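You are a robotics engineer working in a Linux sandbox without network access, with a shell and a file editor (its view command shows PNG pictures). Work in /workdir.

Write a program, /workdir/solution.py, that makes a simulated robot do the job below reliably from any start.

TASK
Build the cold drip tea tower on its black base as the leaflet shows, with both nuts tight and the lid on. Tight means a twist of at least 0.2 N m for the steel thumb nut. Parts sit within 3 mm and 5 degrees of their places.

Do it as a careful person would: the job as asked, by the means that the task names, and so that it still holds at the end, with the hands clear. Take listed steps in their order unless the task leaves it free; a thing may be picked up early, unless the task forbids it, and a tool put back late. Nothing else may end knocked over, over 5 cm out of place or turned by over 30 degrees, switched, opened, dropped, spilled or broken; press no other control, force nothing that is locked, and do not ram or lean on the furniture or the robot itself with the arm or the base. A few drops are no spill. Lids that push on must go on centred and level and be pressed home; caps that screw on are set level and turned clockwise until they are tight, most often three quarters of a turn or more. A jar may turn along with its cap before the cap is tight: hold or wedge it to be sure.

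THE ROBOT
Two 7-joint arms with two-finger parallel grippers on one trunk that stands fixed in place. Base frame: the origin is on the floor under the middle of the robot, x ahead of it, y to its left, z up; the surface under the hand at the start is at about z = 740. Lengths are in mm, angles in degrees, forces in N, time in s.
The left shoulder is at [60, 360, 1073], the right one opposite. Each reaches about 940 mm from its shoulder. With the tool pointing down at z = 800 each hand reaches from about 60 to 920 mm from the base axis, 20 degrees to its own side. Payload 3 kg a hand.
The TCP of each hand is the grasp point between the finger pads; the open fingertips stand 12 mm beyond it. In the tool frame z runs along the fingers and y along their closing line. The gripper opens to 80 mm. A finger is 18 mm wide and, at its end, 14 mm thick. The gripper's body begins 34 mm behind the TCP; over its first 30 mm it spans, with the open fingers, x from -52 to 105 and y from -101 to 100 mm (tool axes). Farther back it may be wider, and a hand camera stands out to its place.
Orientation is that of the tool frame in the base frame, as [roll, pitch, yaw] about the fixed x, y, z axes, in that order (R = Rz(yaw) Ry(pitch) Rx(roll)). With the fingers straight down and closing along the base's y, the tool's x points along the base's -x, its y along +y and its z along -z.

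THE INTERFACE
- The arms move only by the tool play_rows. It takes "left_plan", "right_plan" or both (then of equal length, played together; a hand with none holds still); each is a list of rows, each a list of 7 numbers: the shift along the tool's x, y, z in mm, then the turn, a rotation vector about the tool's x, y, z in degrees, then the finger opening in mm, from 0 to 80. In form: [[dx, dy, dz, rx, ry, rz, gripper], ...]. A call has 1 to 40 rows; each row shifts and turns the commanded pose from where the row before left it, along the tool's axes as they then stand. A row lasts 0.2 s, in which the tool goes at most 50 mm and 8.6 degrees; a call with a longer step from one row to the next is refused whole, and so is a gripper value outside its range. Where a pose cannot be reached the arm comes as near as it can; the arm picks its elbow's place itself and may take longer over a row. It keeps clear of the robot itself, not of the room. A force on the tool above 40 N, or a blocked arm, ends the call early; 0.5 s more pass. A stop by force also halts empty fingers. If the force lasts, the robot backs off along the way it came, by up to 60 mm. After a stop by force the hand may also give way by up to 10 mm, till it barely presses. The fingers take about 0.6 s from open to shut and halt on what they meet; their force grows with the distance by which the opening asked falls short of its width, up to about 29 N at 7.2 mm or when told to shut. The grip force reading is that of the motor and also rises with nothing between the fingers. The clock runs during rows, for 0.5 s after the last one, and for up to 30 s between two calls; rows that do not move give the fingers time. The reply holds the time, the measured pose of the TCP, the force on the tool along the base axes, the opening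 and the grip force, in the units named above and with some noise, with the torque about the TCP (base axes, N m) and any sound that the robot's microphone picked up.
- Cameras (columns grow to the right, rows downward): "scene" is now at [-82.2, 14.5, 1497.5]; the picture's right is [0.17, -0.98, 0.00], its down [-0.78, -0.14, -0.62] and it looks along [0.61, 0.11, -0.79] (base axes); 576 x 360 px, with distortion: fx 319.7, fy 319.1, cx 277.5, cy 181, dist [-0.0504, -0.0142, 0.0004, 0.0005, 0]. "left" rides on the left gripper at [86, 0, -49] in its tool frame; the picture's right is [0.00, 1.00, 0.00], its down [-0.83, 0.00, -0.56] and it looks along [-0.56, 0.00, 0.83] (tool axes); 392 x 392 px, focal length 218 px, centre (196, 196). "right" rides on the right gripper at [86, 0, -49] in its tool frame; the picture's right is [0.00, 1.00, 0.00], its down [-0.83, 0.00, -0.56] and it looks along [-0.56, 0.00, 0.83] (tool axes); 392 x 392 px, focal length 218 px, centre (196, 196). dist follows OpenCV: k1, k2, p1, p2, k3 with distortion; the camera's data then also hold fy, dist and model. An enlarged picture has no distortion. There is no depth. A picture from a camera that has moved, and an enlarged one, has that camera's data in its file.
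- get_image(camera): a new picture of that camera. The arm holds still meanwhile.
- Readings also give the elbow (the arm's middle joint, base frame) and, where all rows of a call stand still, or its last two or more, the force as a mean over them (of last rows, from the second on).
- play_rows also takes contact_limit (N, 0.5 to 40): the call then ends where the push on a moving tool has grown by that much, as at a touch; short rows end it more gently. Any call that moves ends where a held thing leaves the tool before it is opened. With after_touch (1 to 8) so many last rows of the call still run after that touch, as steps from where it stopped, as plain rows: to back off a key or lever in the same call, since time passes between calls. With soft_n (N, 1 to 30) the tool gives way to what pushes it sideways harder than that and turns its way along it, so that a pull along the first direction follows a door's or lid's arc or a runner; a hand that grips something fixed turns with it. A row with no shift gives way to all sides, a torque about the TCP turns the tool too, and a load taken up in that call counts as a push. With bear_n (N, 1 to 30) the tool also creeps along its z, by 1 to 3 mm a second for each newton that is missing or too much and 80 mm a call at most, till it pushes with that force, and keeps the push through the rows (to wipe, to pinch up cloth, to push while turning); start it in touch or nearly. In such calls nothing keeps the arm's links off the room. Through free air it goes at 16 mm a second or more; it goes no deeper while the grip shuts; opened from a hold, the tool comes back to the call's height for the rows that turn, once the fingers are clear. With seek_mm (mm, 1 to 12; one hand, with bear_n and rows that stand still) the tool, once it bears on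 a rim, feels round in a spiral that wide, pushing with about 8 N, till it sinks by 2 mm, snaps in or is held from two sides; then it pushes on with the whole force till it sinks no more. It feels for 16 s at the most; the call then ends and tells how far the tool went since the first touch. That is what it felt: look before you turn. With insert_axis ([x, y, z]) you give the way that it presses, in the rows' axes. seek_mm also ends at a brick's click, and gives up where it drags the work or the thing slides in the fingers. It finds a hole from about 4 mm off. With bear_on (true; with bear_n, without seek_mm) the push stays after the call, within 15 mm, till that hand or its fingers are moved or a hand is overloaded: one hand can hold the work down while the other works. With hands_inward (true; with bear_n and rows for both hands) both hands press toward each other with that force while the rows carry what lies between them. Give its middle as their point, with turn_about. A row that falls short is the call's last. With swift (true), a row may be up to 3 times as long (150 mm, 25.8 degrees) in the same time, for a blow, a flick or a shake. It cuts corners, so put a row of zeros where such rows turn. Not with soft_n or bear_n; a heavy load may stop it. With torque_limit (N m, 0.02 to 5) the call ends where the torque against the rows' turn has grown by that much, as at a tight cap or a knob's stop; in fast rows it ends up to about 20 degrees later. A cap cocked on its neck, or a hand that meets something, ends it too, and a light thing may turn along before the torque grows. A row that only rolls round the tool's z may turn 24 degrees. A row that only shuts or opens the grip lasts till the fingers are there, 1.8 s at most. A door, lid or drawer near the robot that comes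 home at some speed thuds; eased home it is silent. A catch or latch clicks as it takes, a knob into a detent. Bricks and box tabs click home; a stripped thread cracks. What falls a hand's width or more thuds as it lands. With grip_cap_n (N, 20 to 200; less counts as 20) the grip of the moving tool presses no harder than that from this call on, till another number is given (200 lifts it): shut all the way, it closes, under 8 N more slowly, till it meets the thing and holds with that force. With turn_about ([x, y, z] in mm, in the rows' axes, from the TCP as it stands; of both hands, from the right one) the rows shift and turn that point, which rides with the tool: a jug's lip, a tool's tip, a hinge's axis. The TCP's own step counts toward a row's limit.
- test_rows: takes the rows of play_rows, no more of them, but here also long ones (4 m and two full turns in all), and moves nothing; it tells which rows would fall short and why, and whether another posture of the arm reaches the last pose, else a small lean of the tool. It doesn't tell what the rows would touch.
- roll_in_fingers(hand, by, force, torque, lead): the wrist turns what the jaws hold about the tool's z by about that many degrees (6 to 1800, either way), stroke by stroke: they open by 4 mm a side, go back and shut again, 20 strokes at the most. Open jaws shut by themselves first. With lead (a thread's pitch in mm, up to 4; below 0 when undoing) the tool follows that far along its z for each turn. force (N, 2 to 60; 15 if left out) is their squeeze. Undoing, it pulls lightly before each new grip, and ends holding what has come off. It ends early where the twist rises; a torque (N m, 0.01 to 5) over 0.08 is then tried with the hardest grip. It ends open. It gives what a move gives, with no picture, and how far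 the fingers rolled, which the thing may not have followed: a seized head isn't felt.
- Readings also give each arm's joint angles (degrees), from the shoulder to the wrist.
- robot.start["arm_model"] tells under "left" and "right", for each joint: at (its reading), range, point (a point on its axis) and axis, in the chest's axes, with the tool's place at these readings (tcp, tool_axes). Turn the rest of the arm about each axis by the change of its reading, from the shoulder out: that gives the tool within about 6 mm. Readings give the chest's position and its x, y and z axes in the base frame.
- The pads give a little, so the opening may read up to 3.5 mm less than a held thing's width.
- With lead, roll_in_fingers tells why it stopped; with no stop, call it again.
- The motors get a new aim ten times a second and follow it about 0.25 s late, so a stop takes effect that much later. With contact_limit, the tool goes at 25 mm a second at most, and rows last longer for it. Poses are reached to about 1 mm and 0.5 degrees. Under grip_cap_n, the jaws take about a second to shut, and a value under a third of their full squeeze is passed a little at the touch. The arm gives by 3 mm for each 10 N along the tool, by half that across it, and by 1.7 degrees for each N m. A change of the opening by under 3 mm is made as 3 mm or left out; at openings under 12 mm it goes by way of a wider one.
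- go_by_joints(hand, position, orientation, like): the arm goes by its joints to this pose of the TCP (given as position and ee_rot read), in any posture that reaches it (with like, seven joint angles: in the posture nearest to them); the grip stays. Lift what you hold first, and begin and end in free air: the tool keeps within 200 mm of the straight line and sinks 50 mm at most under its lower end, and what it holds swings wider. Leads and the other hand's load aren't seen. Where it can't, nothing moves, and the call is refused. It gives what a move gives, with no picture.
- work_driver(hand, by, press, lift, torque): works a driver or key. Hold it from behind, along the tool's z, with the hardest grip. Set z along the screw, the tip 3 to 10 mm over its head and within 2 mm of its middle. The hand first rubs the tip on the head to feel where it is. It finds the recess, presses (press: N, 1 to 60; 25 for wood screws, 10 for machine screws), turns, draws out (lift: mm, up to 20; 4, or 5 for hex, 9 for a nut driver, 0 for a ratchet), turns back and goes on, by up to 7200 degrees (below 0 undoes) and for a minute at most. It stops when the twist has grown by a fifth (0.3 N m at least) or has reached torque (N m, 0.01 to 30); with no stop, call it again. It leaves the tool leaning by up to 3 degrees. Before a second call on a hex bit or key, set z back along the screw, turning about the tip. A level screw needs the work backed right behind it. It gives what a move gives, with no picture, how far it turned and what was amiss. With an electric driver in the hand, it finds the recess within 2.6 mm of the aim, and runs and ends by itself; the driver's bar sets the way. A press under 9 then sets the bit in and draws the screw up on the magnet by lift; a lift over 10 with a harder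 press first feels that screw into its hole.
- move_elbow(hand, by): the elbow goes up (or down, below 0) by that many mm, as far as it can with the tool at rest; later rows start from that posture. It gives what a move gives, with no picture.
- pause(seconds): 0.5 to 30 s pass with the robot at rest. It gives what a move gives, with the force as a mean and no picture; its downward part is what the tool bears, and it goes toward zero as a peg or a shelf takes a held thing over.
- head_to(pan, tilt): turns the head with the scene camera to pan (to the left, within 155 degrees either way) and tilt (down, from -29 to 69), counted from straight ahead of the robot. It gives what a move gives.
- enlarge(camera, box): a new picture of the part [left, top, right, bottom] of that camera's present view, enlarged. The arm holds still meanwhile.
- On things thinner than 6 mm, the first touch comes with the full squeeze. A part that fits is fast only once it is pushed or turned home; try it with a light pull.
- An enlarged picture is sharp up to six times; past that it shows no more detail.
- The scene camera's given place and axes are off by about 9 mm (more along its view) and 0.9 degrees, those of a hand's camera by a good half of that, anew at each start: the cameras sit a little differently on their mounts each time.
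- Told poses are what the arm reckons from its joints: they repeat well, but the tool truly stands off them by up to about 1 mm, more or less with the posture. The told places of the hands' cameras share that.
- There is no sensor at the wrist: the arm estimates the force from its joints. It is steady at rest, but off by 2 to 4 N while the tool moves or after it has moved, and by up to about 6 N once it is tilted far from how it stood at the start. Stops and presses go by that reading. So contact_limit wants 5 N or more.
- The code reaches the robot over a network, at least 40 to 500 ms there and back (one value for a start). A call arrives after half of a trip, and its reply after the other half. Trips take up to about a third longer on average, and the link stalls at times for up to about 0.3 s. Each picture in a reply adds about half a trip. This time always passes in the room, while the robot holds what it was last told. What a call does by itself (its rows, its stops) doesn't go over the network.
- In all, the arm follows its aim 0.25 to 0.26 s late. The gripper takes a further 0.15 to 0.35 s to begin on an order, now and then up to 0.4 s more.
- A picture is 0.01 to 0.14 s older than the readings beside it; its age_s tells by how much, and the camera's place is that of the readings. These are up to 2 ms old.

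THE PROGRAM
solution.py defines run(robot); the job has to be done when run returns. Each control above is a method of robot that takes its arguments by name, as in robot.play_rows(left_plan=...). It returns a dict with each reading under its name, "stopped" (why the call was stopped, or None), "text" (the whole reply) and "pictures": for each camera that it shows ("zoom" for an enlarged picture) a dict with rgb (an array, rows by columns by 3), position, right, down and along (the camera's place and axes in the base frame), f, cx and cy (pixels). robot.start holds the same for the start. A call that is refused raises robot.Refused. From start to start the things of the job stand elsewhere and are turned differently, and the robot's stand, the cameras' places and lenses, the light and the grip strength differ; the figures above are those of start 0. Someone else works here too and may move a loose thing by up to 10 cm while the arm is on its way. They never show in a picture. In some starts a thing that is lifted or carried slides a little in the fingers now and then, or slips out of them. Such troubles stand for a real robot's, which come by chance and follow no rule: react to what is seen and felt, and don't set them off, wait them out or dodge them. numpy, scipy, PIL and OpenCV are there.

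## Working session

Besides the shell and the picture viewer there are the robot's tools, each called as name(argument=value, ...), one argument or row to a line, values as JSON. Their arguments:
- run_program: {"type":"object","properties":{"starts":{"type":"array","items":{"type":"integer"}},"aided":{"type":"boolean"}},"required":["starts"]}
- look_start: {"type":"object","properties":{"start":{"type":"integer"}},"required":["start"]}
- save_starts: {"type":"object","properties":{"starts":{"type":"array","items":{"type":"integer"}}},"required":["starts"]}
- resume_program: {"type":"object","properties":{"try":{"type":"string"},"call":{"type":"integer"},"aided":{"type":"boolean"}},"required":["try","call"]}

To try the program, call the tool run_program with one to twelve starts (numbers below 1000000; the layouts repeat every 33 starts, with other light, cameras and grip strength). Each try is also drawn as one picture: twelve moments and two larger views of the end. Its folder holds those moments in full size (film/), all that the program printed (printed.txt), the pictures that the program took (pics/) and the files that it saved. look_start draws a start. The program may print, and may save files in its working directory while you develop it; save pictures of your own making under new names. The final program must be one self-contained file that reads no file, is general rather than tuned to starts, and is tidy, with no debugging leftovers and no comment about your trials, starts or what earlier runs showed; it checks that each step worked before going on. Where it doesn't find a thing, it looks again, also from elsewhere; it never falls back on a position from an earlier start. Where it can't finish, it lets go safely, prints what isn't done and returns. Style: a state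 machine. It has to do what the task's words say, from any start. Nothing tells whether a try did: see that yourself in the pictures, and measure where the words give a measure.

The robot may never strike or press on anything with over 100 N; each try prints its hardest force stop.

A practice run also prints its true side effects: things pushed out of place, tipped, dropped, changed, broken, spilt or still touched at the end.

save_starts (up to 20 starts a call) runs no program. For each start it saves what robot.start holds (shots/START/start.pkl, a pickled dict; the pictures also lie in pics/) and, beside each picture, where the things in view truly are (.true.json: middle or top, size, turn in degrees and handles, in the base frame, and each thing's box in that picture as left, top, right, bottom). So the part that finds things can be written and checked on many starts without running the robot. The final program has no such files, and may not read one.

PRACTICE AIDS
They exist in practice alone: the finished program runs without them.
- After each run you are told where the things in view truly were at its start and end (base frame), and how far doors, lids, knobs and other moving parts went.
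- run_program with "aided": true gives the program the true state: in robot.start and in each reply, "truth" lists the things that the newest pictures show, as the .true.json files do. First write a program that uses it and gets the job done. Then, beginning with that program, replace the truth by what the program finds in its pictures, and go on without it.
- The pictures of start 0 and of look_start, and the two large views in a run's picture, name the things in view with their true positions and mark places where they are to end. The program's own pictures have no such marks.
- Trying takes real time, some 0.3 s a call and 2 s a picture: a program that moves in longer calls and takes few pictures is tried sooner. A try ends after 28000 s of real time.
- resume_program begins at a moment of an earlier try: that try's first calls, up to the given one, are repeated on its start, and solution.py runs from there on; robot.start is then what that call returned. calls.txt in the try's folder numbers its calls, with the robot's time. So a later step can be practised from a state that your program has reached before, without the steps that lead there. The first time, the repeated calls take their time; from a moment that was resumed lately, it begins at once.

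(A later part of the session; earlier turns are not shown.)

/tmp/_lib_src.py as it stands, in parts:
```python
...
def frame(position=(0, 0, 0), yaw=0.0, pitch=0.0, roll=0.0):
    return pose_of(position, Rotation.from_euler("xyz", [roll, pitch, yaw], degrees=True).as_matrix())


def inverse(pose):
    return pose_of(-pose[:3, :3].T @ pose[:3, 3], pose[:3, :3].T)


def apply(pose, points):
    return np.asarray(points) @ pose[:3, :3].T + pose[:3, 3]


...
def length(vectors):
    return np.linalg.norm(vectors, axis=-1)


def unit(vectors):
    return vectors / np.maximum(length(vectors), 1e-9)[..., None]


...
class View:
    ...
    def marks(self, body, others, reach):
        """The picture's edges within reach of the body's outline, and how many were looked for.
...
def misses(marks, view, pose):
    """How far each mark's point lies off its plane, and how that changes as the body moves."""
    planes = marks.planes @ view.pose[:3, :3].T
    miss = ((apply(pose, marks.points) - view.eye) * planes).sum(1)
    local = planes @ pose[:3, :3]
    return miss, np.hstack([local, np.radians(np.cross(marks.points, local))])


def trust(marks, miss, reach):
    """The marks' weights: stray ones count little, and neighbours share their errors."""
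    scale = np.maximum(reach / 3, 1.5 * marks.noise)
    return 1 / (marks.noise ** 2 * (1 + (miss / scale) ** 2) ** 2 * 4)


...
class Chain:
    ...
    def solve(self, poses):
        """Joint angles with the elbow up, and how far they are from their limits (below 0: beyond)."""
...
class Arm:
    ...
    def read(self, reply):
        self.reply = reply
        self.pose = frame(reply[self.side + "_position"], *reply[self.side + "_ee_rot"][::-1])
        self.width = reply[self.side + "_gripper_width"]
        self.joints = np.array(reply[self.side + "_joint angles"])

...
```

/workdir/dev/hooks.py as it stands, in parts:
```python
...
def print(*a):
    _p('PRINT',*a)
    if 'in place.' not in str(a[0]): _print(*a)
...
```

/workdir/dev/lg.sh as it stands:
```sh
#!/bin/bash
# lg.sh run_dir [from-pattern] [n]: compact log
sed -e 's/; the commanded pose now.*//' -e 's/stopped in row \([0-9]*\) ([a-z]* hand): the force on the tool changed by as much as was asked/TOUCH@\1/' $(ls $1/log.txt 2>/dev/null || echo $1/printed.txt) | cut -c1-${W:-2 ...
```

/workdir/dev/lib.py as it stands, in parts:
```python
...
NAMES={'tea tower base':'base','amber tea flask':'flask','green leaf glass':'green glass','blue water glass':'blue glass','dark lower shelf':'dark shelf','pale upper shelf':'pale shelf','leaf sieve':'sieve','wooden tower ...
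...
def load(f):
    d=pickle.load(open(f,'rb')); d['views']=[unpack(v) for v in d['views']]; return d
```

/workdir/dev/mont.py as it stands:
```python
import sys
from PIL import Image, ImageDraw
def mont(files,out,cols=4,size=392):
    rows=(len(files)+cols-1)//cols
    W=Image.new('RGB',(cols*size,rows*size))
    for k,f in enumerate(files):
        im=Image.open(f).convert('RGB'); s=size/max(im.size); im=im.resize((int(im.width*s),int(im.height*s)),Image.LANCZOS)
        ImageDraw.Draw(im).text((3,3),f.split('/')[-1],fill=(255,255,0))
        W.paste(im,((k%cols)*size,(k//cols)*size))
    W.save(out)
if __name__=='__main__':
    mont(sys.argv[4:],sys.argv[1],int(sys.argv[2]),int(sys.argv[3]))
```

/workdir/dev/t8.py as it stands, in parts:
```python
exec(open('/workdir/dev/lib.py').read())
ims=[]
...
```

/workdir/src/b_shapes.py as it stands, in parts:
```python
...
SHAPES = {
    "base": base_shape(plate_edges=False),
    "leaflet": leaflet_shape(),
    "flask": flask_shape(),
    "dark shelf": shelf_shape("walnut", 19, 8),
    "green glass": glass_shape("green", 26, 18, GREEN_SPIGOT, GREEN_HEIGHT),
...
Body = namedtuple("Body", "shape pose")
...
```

```bash
cd /workdir; ls runs/011_start2/*.jpg | tail -12; python3 - <<'E'
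import pickle,json
d=pickle.load(open('runs/011_start2/d028_held.pkl','rb'))
print(d['name'])
for t in d['truth']: print(t)
E
cat shots/2/pics/000_scene.true.json | head -60
```

```text
runs/011_start2/o034_measure_dark_shelf.jpg
runs/011_start2/o035_held_green_glass.jpg
runs/011_start2/o036_adjust_dark_shelf.jpg
runs/011_start2/o037_measure_green_glass.jpg
runs/011_start2/o038_measure_sieve.jpg
runs/011_start2/o039_measure_sieve.jpg
runs/011_start2/o040_measure_sieve.jpg
runs/011_start2/o041_held_sieve.jpg
runs/011_start2/o042_measure_green_glass.jpg
runs/011_start2/o043_held_sieve.jpg
runs/011_start2/o044_adjust_green_glass.jpg
runs/011_start2/o045_measure_sieve.jpg
green glass
{'name': 'tea tower base', 'centre': [591.0, 14.0, 852.0], 'size': [180.0, 120.0, 224.0], 'yaw': 93.0, 'tilt': 0, 'foot_top_z': [740.0, 964.0]}
{'name': 'amber tea flask', 'centre': [591.0, 15.0, 797.0], 'size': [56.0, 56.0, 66.0], 'yaw': -18.0, 'tilt': 0, 'foot_top_z': [764.0, 830.0]}
{'name': 'green leaf glass', 'centre': [770.0, 70.0, 867.0], 'size': [52.0, 52.0, 76.0], 'yaw': 88.0, 'tilt': 1, 'foot_top_z': [828.0, 905.0]}
{'name': 'blue water glass', 'centre': [419.0, 54.0, 786.0], 'size': [58.0, 58.0, 92.0], 'yaw': 164.0, 'tilt': 0, 'foot_top_z': [740.0, 832.0]}
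{'name': 'dark lower shelf', 'centre': [591.0, 15.0, 851.0], 'size': [164.0, 58.0, 14.0], 'yaw': -88.0, 'tilt': 0, 'foot_top_z': [844.0, 858.0]}
{'name': 'pale upper shelf', 'centre': [788.0, -131.0, 747.0], 'size': [164.0, 58.0, 14.0], 'yaw': -178.0, 'tilt': 0, 'foot_top_z': [740.0, 754.0]}
{'name': 'leaf sieve', 'centre': [374.0, 265.0, 769.0], 'size': [44.0, 44.0, 58.0], 'yaw': 117.0, 'tilt': 0, 'foot_top_z': [740.0, 798.0]}
{'name': 'wooden tower lid', 'centre': [319.0, 84.0, 756.0], 'size': [59.0, 59.0, 32.0], 'yaw': 0.0, 'tilt': 0, 'foot_top_z': [740.0, 772.0]}
{'name': 'steel thumb nut', 'centre': [455.0, 172.0, 748.0], 'size': [26.0, 26.0, 16.0], 'yaw': -39.0, 'tilt': 0, 'foot_top_z': [740.0, 756.0]}
{'name': 'steel thumb nut', 'centre': [677.0, 153.0, 748.0], 'size': [26.0, 26.0, 16.0], 'yaw': 88.0, 'tilt': 0, 'foot_top_z': [740.0, 756.0]}
{'name': 'press screw', 'centre': [1030.0, 25.0, 781.0], 'size': [44.0, 39.0, 70.0], 'yaw': 0.0, 'tilt': 0, 'foot_top_z': [746.0, 816.0]}
{'name': 'screw stand', 'centre': [1030.0, 25.0, 756.0], 'size': [50.0, 50.0, 32.0], 'yaw': 0.0, 'tilt': 0, 'foot_top_z': [740.0, 772.0]}
{'name': 'tea tower leaflet', 'centre': [639.0, 354.0, 873.0], 'size': [420.0, 193.0, 265.0], 'yaw': -1.0, 'tilt': 0, 'foot_top_z': [740.0, 1005.0]}
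{"time_s": 0.0, "things": [{"name": "tea tower base", "centre": [591.0, 14.0, 852.0], "size": [180.0, 120.0, 224.0], "yaw": 93.0, "tilt": 0, "foot_top_z": [740.0, 964.0], "box": [243, 114, 302, 186]}, {"name": "amber tea flask", "centre": [734.0, 10.0, 773.0], "size": [56.0, 56.0, 66.0], "yaw": 170.0, "tilt": 0, "foot_top_z": [740.0, 806.0], "box": [264, 122, 281, 145]}, {"name": "green leaf glass", "centre": [911.0, 116.0, 778.0], "size": [52.0, 52.0, 76.0], "yaw": 148.0, "tilt": 0, "foot_top_z": [740.0, 816.0], "box": [237, 87, 252, 111]}, {"name": "blue water glass", "centre": [419.0, 54.0, 786.0], "size": [58.0, 58.0, 92.0], "yaw": 164.0, "tilt": 0, "foot_top_z": [740.0, 832.0], "box": [244, 189, 267, 221]}, {"name": "dark lower shelf", "centre": [590.0, -198.0, 747.0], "size": [164.0, 58.0, 14.0], "yaw": 167.0, "tilt": 0, "foot_top_z": [740.0, 754.0], "box": [325, 149, 351, 193]}, {"name": "pale upper shelf", "centre": [788.0, -131.0, 747.0], "size": [164.0, 58.0, 14.0], "yaw": -178.0, "tilt": 0, "foot_top_z": [740.0, 754.0], "box": [303, 112, 324, 145]}, {"name": "leaf sieve", "centre": [374.0, 265.0, 769.0], "size": [44.0, 44.0, 58.0], "yaw": 117.0, "tilt": 0, "foot_top_z": [740.0, 798.0], "box": [171, 218, 188, 238]}, {"name": "wooden tower lid", "centre": [319.0, 84.0, 756.0], "size": [59.0, 59.0, 32.0], "yaw": 0.0, "tilt": 0, "foot_top_z": [740.0, 772.0], "box": [233, 237, 255, 259]}, {"name": "steel thumb nut", "centre": [455.0, 172.0, 748.0], "size": [26.0, 26.0, 16.0], "yaw": -39.0, "tilt": 0, "foot_top_z": [740.0, 756.0], "box": [212, 200, 221, 209]}, {"name": "steel thumb nut", "centre": [677.0, 153.0, 748.0], "size": [26.0, 26.0, 16.0], "yaw": 88.0, "tilt": 0, "foot_top_z": [740.0, 756.0], "box": [226, 145, 234, 154]}, {"name": "tea tower leaflet", "centre":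 [639.0, 354.0, 873.0], "size": [420.0, 193.0, 265.0], "yaw": -1.0, "tilt": 0, "foot_top_z": [740.0, 1005.0], "box": [92, 86, 207, 215]}]}
```

```bash
cd /workdir; python3 dev/mont.py v/m.png 2 700 runs/011_start2/o040_measure_sieve.jpg runs/011_start2/o043_held_sieve.jpg runs/011_start2/o045_measure_sieve.jpg runs/011_start2/o039_measure_sieve.jpg
```

```text
(no output)
```

View /workdir/v/m.png

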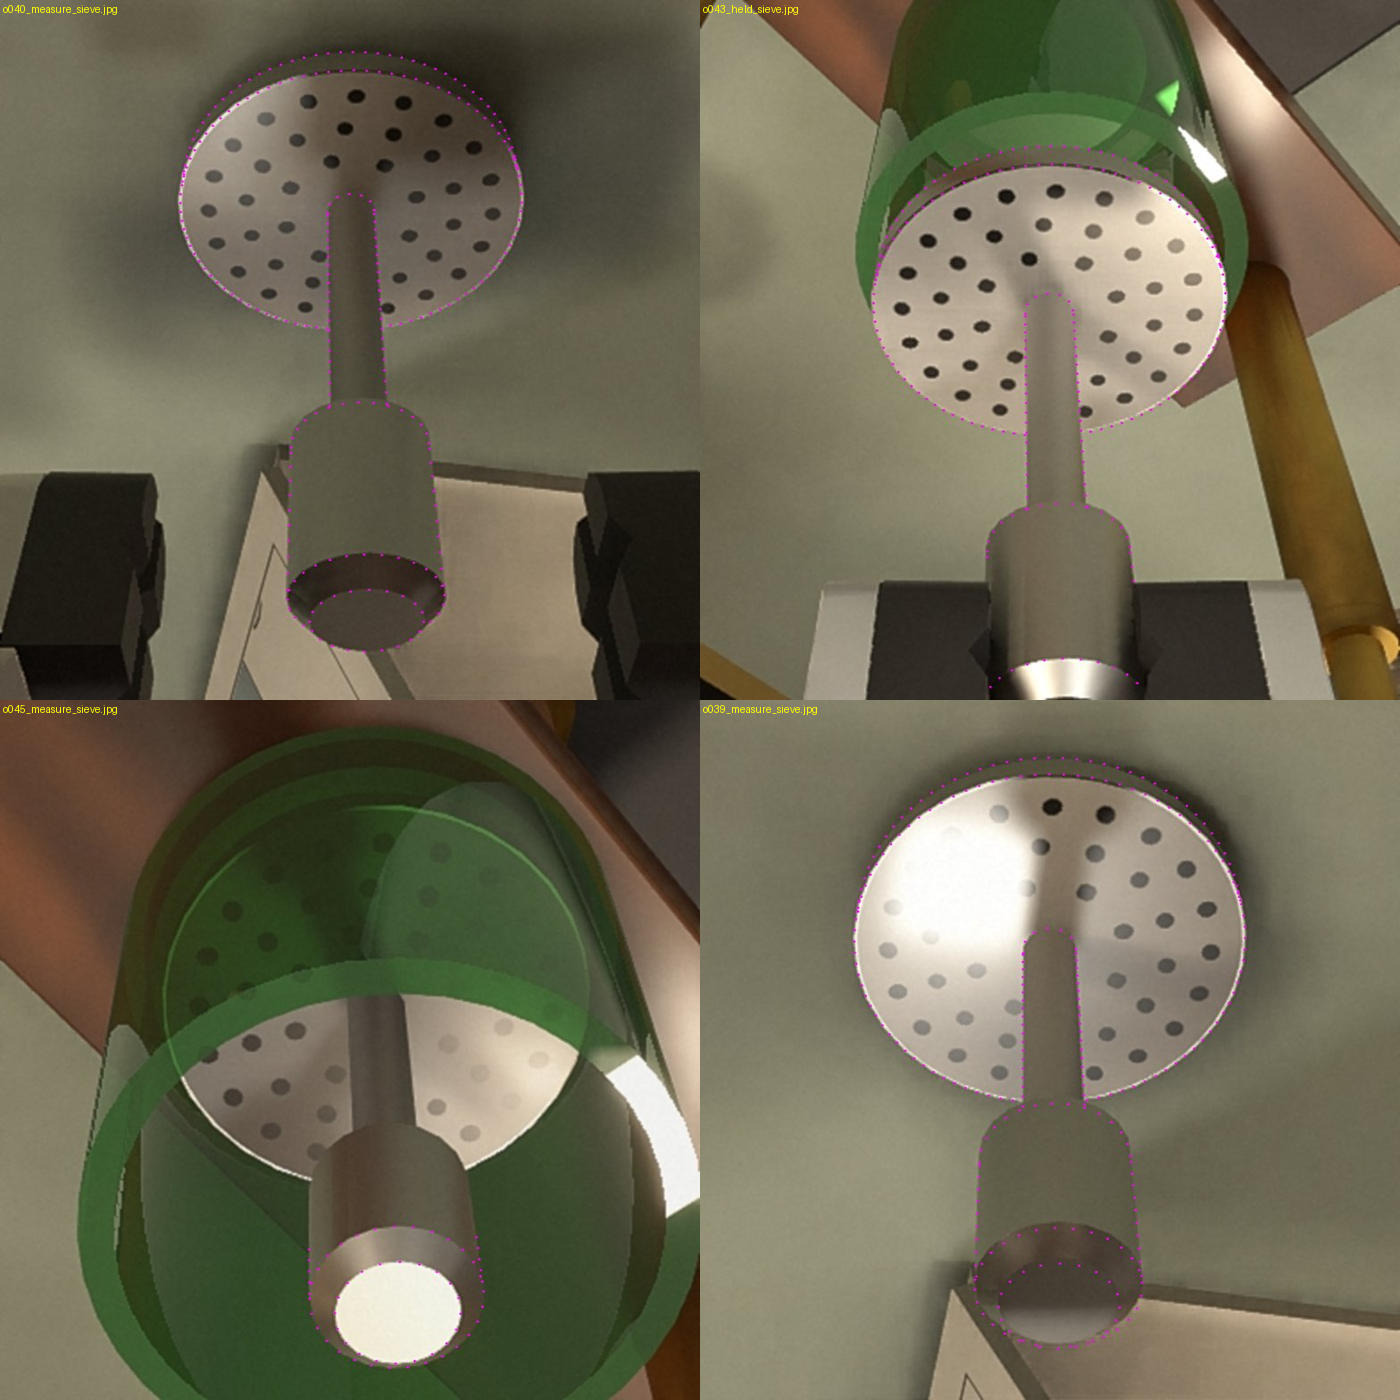

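```bash
cd /workdir; cat > dev/t10.py <<'E'
# refine rim radii / heights of the round parts from table-level measure dumps
exec(open('/workdir/dev/lib.py').read())
import collections
data=collections.defaultdict(list)
for f in sorted(glob.glob('runs/01[01]_start*/d*_measure.pkl')):
    d=pickle.load(open(f,'rb'))
    pose,q=d['fit']
    if q<0.7 or abs(pose[2,3]-740)>3 or d['name'] in('base','leaflet'): continue
    data[d['name'].replace('second','first')].append(f)
for name,files in data.items():
    sh=SHAPES[name]
    rims=[(float(np.round(length(p[0,:2]-p[:,:2].mean(0)),2)),float(p[0,2]),float(np.round(p[:,0].mean(),1))) for p,t in sh.edges if len(p)>=12 and np.ptp(p[:,2])<1e-6 and abs(t[0]@t[-1])<0.99999]
    rims=sorted(set((r,z) for r,z,x in rims if abs(x)<1))
    n=2*len(rims); N=np.eye(n)/1.0**2; b=np.zeros(n); cnt=np.zeros(len(rims)); dz=[]
    for f in files:
        d=load(f); v=d['views'][0]; pose=d['fit'][0].copy()
        others=[Body(SHAPES[k],p) for k,p in d['others']]
        m,_=v.marks(Body(sh,pose),others,0.9)
        if len(m.points)<20: continue
        miss,ch=misses(m,v,pose); w=trust(m,miss,1.2)
        loc=ch[:,:3]; rad=unit(m.points*[1,1,0]); r=length(m.points[:,:2]); z=m.points[:,2]
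        J=np.zeros((len(miss),n))
        on=np.zeros(len(miss),bool)
        for i,(ri,zi) in enumerate(rims):
            s=(abs(r-ri)<0.02)&(abs(z-zi)<1e-3); on|=s; cnt[i]+=s.sum()
            J[s,2*i]=(loc[s]*rad[s]).sum(1); J[s,2*i+1]=loc[s,2]
        for x,r0,z0,r1,z1 in sh.walls:
            s=~on&(z>z0)&(z<z1)&(abs(r-(r0+(r1-r0)*(z-z0)/(z1-z0)))<0.02)
            t=(z[s]-z0)/(z1-z0)
            J[s,2*rims.index((r0,z0))]+=(1-t)*(loc[s]*rad[s]).sum(1); J[s,2*rims.index((r1,z1))]+=t*(loc[s]*rad[s]).sum(1)
        dz.append(pose[2,3]-740)
        miss=miss+loc[:,2]*(740-pose[2,3])
        C=np.hstack([J,ch*[5,5,0.3,0.05,0.05,3]]); B=C.T@(C*w[:,None]); s=-C.T@(miss*w)
        G=B[:n,n:]@np.linalg.inv(B[n:,n:]+np.eye(6)); N+=B[:n,:n]-G@B[n:,:n]; b+=s[:n]-G@s[n:]
    x=np.linalg.solve(N,b); sd=np.sqrt(np.diag(np.linalg.inv(N)))
    print(name,len(files),'dz mean %.2f sd %.2f'%(np.mean(dz),np.std(dz)))
    for i,(r,z) in enumerate(rims): print(f'   r {r:5.1f} z {z:5.1f} n {int(cnt[i]):5d} -> r {r+x[2*i]:6.2f}±{sd[2*i]:.2f}  z {z+x[2*i+1]:6.2f}±{sd[2*i+1]:.2f}')
E
python3 dev/t10.py
```

```text
flask 52 dz mean -0.13 sd 0.54
   r  15.0 z  66.0 n  2187 -> r  14.95±0.01  z  66.02±0.02
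   r  18.0 z  60.0 n   481 -> r  18.01±0.02  z  60.44±0.06
   r  18.0 z  66.0 n  2813 -> r  17.99±0.01  z  66.00±0.02
   r  28.0 z   0.0 n  1592 -> r  27.89±0.02  z   1.01±0.07
   r  28.0 z  46.0 n  2198 -> r  27.93±0.02  z  46.03±0.03
dark shelf 79 dz mean -0.17 sd 0.53
   r  19.0 z  14.0 n  3396 -> r  19.01±0.01  z  14.09±0.02
green glass 54 dz mean 0.13 sd 0.40
   r  18.0 z   0.0 n   592 -> r  17.91±0.04  z   0.85±0.15
   r  18.0 z  22.0 n     0 -> r  17.78±0.13  z  22.00±1.00
   r  23.0 z  76.0 n  2880 -> r  22.91±0.02  z  76.34±0.08
   r  26.0 z  22.0 n  1514 -> r  25.94±0.03  z  22.92±0.13
   r  26.0 z  76.0 n  3985 -> r  25.93±0.02  z  76.33±0.08
sieve 37 dz mean -0.12 sd 0.69
   r   3.0 z   4.0 n   212 -> r   2.98±0.01  z   4.04±0.26
   r   3.0 z  40.0 n     0 -> r   3.01±0.02  z  40.00±1.00
   r   5.0 z  58.0 n   691 -> r   5.03±0.02  z  57.61±0.15
   r   7.0 z  40.0 n   450 -> r   7.06±0.02  z  39.41±0.19
   r   7.0 z  56.0 n   792 -> r   7.04±0.02  z  55.54±0.16
   r  22.0 z   0.0 n  1509 -> r  21.88±0.04  z   0.17±0.26
   r  22.0 z   4.0 n  3050 -> r  22.01±0.04  z   4.11±0.24
pale shelf 51 dz mean -0.26 sd 0.32
   r  16.0 z  14.0 n  1921 -> r  15.99±0.01  z  14.18±0.02
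first nut 60 dz mean 0.26 sd 0.43
   r   4.2 z  16.0 n  1559 -> r   4.31±0.01  z  15.95±0.01
   r   8.0 z   0.0 n   153 -> r   7.97±0.09  z  -0.06±0.08
   r   8.0 z   4.0 n     0 -> r   8.00±1.00  z   4.00±1.00
blue glass 21 dz mean 0.12 sd 0.41
   r  15.0 z   0.0 n     0 -> r  15.00±1.00  z   0.00±1.00
   r  15.0 z  22.0 n     0 -> r  15.00±1.00  z  22.00±1.00
   r  26.0 z  92.0 n  1488 -> r  25.84±0.05  z  92.47±0.15
   r  29.0 z  22.0 n   775 -> r  28.87±0.06  z  23.89±0.29
   r  29.0 z  92.0 n  1882 -> r  28.89±0.05  z  92.47±0.15
lid 23 dz mean 0.71 sd 0.39
   r   7.0 z  32.0 n   567 -> r   7.04±0.02  z  32.61±0.17
   r   9.0 z  14.0 n   401 -> r   8.94±0.02  z  14.35±0.21
   r   9.0 z  29.0 n   423 -> r   8.93±0.02  z  29.56±0.18
   r  25.0 z   0.0 n    96 -> r  25.79±0.44  z   2.60±0.66
   r  25.0 z   7.0 n     0 -> r  25.00±1.00  z   7.00±1.00
   r  29.5 z   7.0 n  1112 -> r  29.35±0.06  z   7.91±0.21
   r  29.5 z  11.0 n  2463 -> r  29.44±0.05  z  12.11±0.20
```

```bash
cd /workdir; cat > dev/t11.py <<'E'
exec(open('/workdir/dev/lib.py').read())
for r in sorted(glob.glob(sys.argv[1])):
    fs=sorted(glob.glob(r+'/d*_measure.pkl'))
    if not fs: continue
    d=pickle.load(open(fs[-1],'rb'))
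    T={}
    for t in d['truth']:
        n=NAMES.get(t['name'])
        if n in T: n='second nut'
        if n: T[n]=t
    if 'base' not in T: continue
    B=frame([*T['base']['centre'][:2],740],T['base']['yaw'])
    print(r,' | '.join(f"{n[:7]} {apply(inverse(B),t['centre'])[0]:.1f},{apply(inverse(B),t['centre'])[1]:.1f},{t['centre'][2]:.0f}" for n,t in T.items() if n not in('base','leaflet') and length(apply(inverse(B),t['centre'])[:2])<70))
E
python3 dev/t11.py 'runs/01[01]_start*'; cat runs/011_start1/calls.txt | tail -3; ls runs/011_start1 | grep -v -E '^[dos][0-9]'
```

```text
runs/010_start0 flask 0.0,0.0,797 | dark sh 0.1,1.0,851
runs/010_start16 flask -1.0,0.0,797 | green g -2.0,0.0,874 | blue gl -1.0,0.0,974 | dark sh -1.0,0.0,851 | pale sh 0.0,-1.0,943 | sieve -3.0,-1.0,892 | lid -1.0,0.0,1028 | first n 64.0,0.0,958 | second  -64.0,-1.0,958
runs/010_start3 flask 1.0,-0.1,797 | green g 0.0,-0.0,874 | dark sh -0.1,-1.0,851
runs/011_start0 flask 0.0,0.0,797 | green g 2.1,0.7,874 | dark sh 1.1,0.9,851 | pale sh 0.0,0.0,943 | sieve 3.1,0.6,892
runs/011_start1 flask -0.0,1.0,797 | green g 2.0,1.1,874 | blue gl 1.0,0.0,974 | dark sh 1.0,1.0,851 | pale sh 0.0,0.0,943 | sieve 2.0,1.1,892 | lid 1.0,0.0,1028 | first n 64.0,0.2,958 | second  -64.1,0.8,958
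runs/011_start10 flask -0.7,-0.7,797 | green g 0.0,-0.0,874 | blue gl 0.7,0.7,974 | dark sh 0.7,-0.7,851 | pale sh 0.0,-0.0,943 | sieve -0.7,0.7,892 | lid 0.7,0.7,1028 | first n -63.7,-0.6,958 | second  63.7,-0.8,958
runs/011_start11 flask 1.4,0.3,797 | green g -1.9,-1.2,874 | dark sh -0.5,-0.8,851 | sieve -2.1,-3.4,892
runs/011_start12 flask 0.0,0.0,797 | green g -1.1,-1.6,874 | blue gl -0.6,-0.8,974 | dark sh 0.0,0.0,851 | pale sh 0.0,0.0,943 | sieve -1.1,-1.6,892 | lid 0.0,0.0,1028 | first n 63.2,-0.3,958 | second  -63.8,-0.5,958
runs/011_start2 flask 1.0,-0.1,797 | green g -1.1,-1.9,874 | dark sh -0.1,-1.0,851 | sieve -1.1,-1.9,892
runs/011_start4 flask -0.9,-0.4,797 | green g 0.0,0.0,874 | blue gl 1.3,-0.5,974 | dark sh -0.4,0.9,851 | pale sh 0.0,0.0,943 | sieve -1.3,0.5,892 | lid 1.3,-0.5,1028 | first n -64.4,0.9,958 | second  64.0,0.0,958
runs/011_start5 flask -0.0,0.0,797 | dark sh -0.9,-1.1,851
runs/011_start6 flask 0.7,-1.2,797 | green g -1.0,0.2,874 | blue gl -0.2,-1.0,974 | dark sh -1.0,0.2,851 | pale sh 0.0,-0.0,943 | sieve -2.9,0.7,892 | lid 0.0,-0.0,1028 | first n -63.8,0.4,958 | second  63.8,-0.4,958
runs/011_start8 
runs/011_start9 flask 0.1,-1.0,797 | green g 0.1,-1.0,874 | dark sh 0.1,-1.0,851 | pale sh -0.9,-1.1,943 | sieve 0.0,0.0,892 | first n 64.1,-0.6,958 | second  -64.1,-0.4,958
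443 1308.9 s play_rows
444 1310.2 s play_rows
445 1318.1 s play_rows
calls.txt
film
film.png
pics
printed.txt
solution.py
```

```bash
cd /workdir; for s in 0 1 2 6 11 12; do echo start $s; W=260 dev/lg.sh runs/011_start$s | awk '/sink True/{print; f=1} f&&/measure/{print; f=0}' | cut -c14-190 | head -8; done
```

```text
start 0
  sink True foot 24.4 entry 31.5 seat 24.0 off [-0.01  0.04] F [-1.4, -0.2, 1.4]
  measure flask q 0.76 col 0.00 [458.72 181.02 764.1 ] yaw -172.46 lean 0.01 moved [-0.46 -0.28 -0.09] | truth-est [ 0.28 -0.02 -0.1 ] yaw -44.0 tilt 0
   sink True foot 103.2 entry 196.0 seat 104.0 off [0.5  0.99] F [-2.0, 0.1, 0.8]
   measure dark shelf q 0.95 col 0.98 [459.63 182.27 843.4 ] yaw 7.58 lean 0.02 moved [ 0.34  0.82 -0.93] | truth-est [ 0.36 -0.27  0.6 ] yaw 8.0 tilt 0
   sink True foot -7.2 entry 14.0 seat -8.0 off [0.25 0.16] F [-4.1, -0.3, 2.7]
   measure green glass q 0.93 col 0.74 [460.06 182.15 835.88] yaw 67.90 lean 0.01 moved [ 0.12 -0.55 -0.06] | truth-est [-0.06 -0.15  0.12] yaw 76.0 tilt 0
   sink True foot 28.2 entry 76.0 seat 26.0 off [0.65 0.7 ] F [-1.4, -0.1, 1.3]
   measure sieve q 0.90 col 0.00 [461.81 182.83 863.57] yaw 167.90 lean 0.01 moved [1.97 0.72 1.77] | truth-est [ 0.19 -0.82 -0.57] yaw 38.0 tilt 0
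start 1
  sink True foot 24.0 entry 31.5 seat 24.0 off [ 0.19 -0.39] F [-1.1, -0.7, 2.2]
  measure flask q 0.79 col 0.00 [549.12  49.62 762.63] yaw 87.17 lean 0.03 moved [-0.42  0.09 -0.25] | truth-est [-0.14  0.39  1.37] yaw 7.0 tilt 0
   sink True foot 105.1 entry 196.0 seat 104.0 off [ 0.19 -0.57] F [-1.7, 0.7, 1.5]
   measure dark shelf q 0.98 col 0.95 [550.77  49.09 843.32] yaw -3.10 lean 0.00 moved [ 0.48 -0.48  0.39] | truth-est [-0.77 -0.09  0.68] yaw 177.0 tilt 0
   sink True foot -7.4 entry 14.0 seat -8.0 off [ 0.97 -0.42] F [-0.8, -1.2, 2.4]
   measure green glass q 0.97 col 0.82 [551.57  48.8  835.81] yaw 6.80 lean 0.01 moved [1.15 0.25 0.06] | truth-est [-0.58  0.2   0.19] yaw -161.0 tilt 0
   sink True foot 29.3 entry 76.0 seat 26.0 off [ 0.38 -0.24] F [-2.5, 1.3, 3.0]
   measure sieve q 0.91 col 0.00 [552.36  49.54 862.48] yaw -143.20 lean 0.00 moved [0.73 0.87 0.59] | truth-est [-0.36  0.46  0.52] yaw 142.0 tilt 0
start 2
  sink True foot 24.6 entry 31.5 seat 24.0 off [ 0.42 -0.03] F [0.1, -1.2, 1.4]
  measure flask q 0.84 col 0.00 [591.07  14.47 763.7 ] yaw 172.60 lean 0.01 moved [-0.12  0.69 -0.07] | truth-est [-0.08  0.52  0.3 ] yaw -18.0 tilt 0
   sink True foot 104.4 entry 196.0 seat 104.0 off [0.99 0.89] F [-2.9, -1.2, 2.6]
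   measure dark shelf q 0.91 col 0.96 [590.84  14.15 843.68] yaw -87.52 lean 0.02 moved [-0.72  0.59  0.31] | truth-est [0.16 0.85 0.32] yaw -88.0 tilt 0
   sink True foot -7.1 entry 14.0 seat -8.0 off [-0.21  0.4 ] F [-2.0, -0.5, 0.5]
   measure green glass q 0.89 col 0.73 [591.54  14.79 835.46] yaw -97.66 lean 0.04 moved [0.91 0.74 0.12] | truth-est [-0.54  0.19  0.54] yaw 50.0 tilt 0
   sink True foot 29.0 entry 76.0 seat 26.0 off [-0.55 -0.54] F [-1.1, -2.2, 1.4]
   measure sieve q 0.92 col 0.00 [592.95  12.64 863.24] yaw -137.66 lean 0.04 moved [ 1.48 -2.24  1.78] | truth-est [ 0.05  0.34 -0.24] yaw -21.0 tilt 0
start 6
  sink True foot 23.9 entry 31.5 seat 24.0 off [0.33 0.17] F [0.3, 0.4, 1.7]
  measure flask q 0.84 col 0.00 [446.65 106.57 763.75] yaw -66.14 lean 0.01 moved [-0.22  0.54 -0.16] | truth-est [-0.65  0.42  0.25] yaw -75.0 tilt 0
   sink True foot 103.9 entry 196.0 seat 104.0 off [ 0.91 -0.47] F [-1.8, 0.5, 0.7]
   measure dark shelf q 0.95 col 0.55 [447.47 105.23 843.03] yaw -166.04 lean 0.01 moved [ 0.53 -0.69 -0.87] | truth-est [ 0.53 -0.23  0.97] yaw 14.0 tilt 0
   sink True foot -7.9 entry 14.0 seat -8.0 off [ 0.2  -0.51] F [-1.8, 0.9, -2.0]
   measure green glass q 0.98 col 0.78 [447.51 106.21 835.64] yaw -125.97 lean 0.01 moved [-0.39  1.37 -0.26] | truth-est [0.49 0.79 0.36] yaw -131.0 tilt 0
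   sink True foot 29.7 entry 76.0 seat 26.0 off [0.1  0.79] F [-2.5, 1.4, -1.5]
   measure sieve q 0.98 col 0.00 [449.22 105.23 863.13] yaw 154.03 lean 0.01 moved [ 1.41 -0.92  1.35] | truth-est [-0.23  0.77 -0.13] yaw -126.0 tilt 0
start 11
  sink True foot 24.4 entry 31.5 seat 24.0 off [-0.84  0.01] F [0.5, -0.7, 1.8]
  measure flask q 0.83 col 0.00 [496.57 151.35 763.86] yaw 1.63 lean 0.02 moved [ 0.36 -0.58 -0.12] | truth-est [0.44 0.66 0.14] yaw -25.0 tilt 0
  sink True foot 103.8 entry 196.0 seat 104.0 off [ 0.67 -0.12] F [1.5, -0.6, 0.5]
  measure dark shelf q 0.95 col 0.98 [495.71 152.91 842.99] yaw 121.32 lean 0.01 moved [-0.3   0.33 -0.65] | truth-est [0.29 1.09 1.01] yaw 121.0 tilt 0
   sink True foot -7.3 entry 14.0 seat -8.0 off [-0.37  0.25] F [1.1, -1.4, 1.3]
   measure green glass q 0.96 col 0.81 [494.59 153.03 835.32] yaw -38.68 lean 0.03 moved [-1.02 -0.43  0.19] | truth-est [ 0.43 -0.02  0.68] yaw -56.0 tilt 0
   sink True foot 29.6 entry 76.0 seat 26.0 off [-0.27  0.54] F [1.8, -1.3, 1.4]
   measure sieve q 0.92 col 0.00 [492.26 152.89 863.3 ] yaw -98.68 lean 0.03 moved [-2.43  0.29  1.98] | truth-est [-0.25  0.12 -0.3 ] yaw 127.0 tilt 0
start 12
  sink True foot 24.4 entry 31.5 seat 24.0 off [0.41 0.05] F [-0.3, 1.1, -0.7]
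  measure flask q 0.84 col 0.00 [561.55  12.8  764.19] yaw -135.22 lean 0.04 moved [-0.14 -1.08  0.06] | truth-est [ 0.43  0.18 -0.19] yaw 134.0 tilt 0
   sink True foot 104.2 entry 196.0 seat 104.0 off [0.21 0.65] F [0.6, 0.1, 1.2]
   measure dark shelf q 0.96 col 0.96 [561.72  13.16 843.94] yaw 124.75 lean 0.02 moved [-0.66 -0.63  0.17] | truth-est [ 0.28 -0.16  0.06] yaw 125.0 tilt 0
   sink True foot -7.3 entry 14.0 seat -8.0 off [-0.72  0.05] F [0.3, -0.3, 2.2]
   measure green glass q 0.90 col 0.61 [562.17  12.62 835.8 ] yaw 34.88 lean 0.03 moved [ 1.42 -0.63  0.4 ] | truth-est [0.81 0.37 0.2 ] yaw 120.0 tilt 0
   sink True foot 29.4 entry 76.0 seat 26.0 off [-0.24 -0.21] F [1.0, -0.7, 2.6]
   measure sieve q 0.98 col 0.00 [561.81  11.49 862.87] yaw -15.12 lean 0.04 moved [-0.11 -1.42  1.19] | truth-est [ 1.18 -0.5   0.13] yaw -144.0 tilt 0
```

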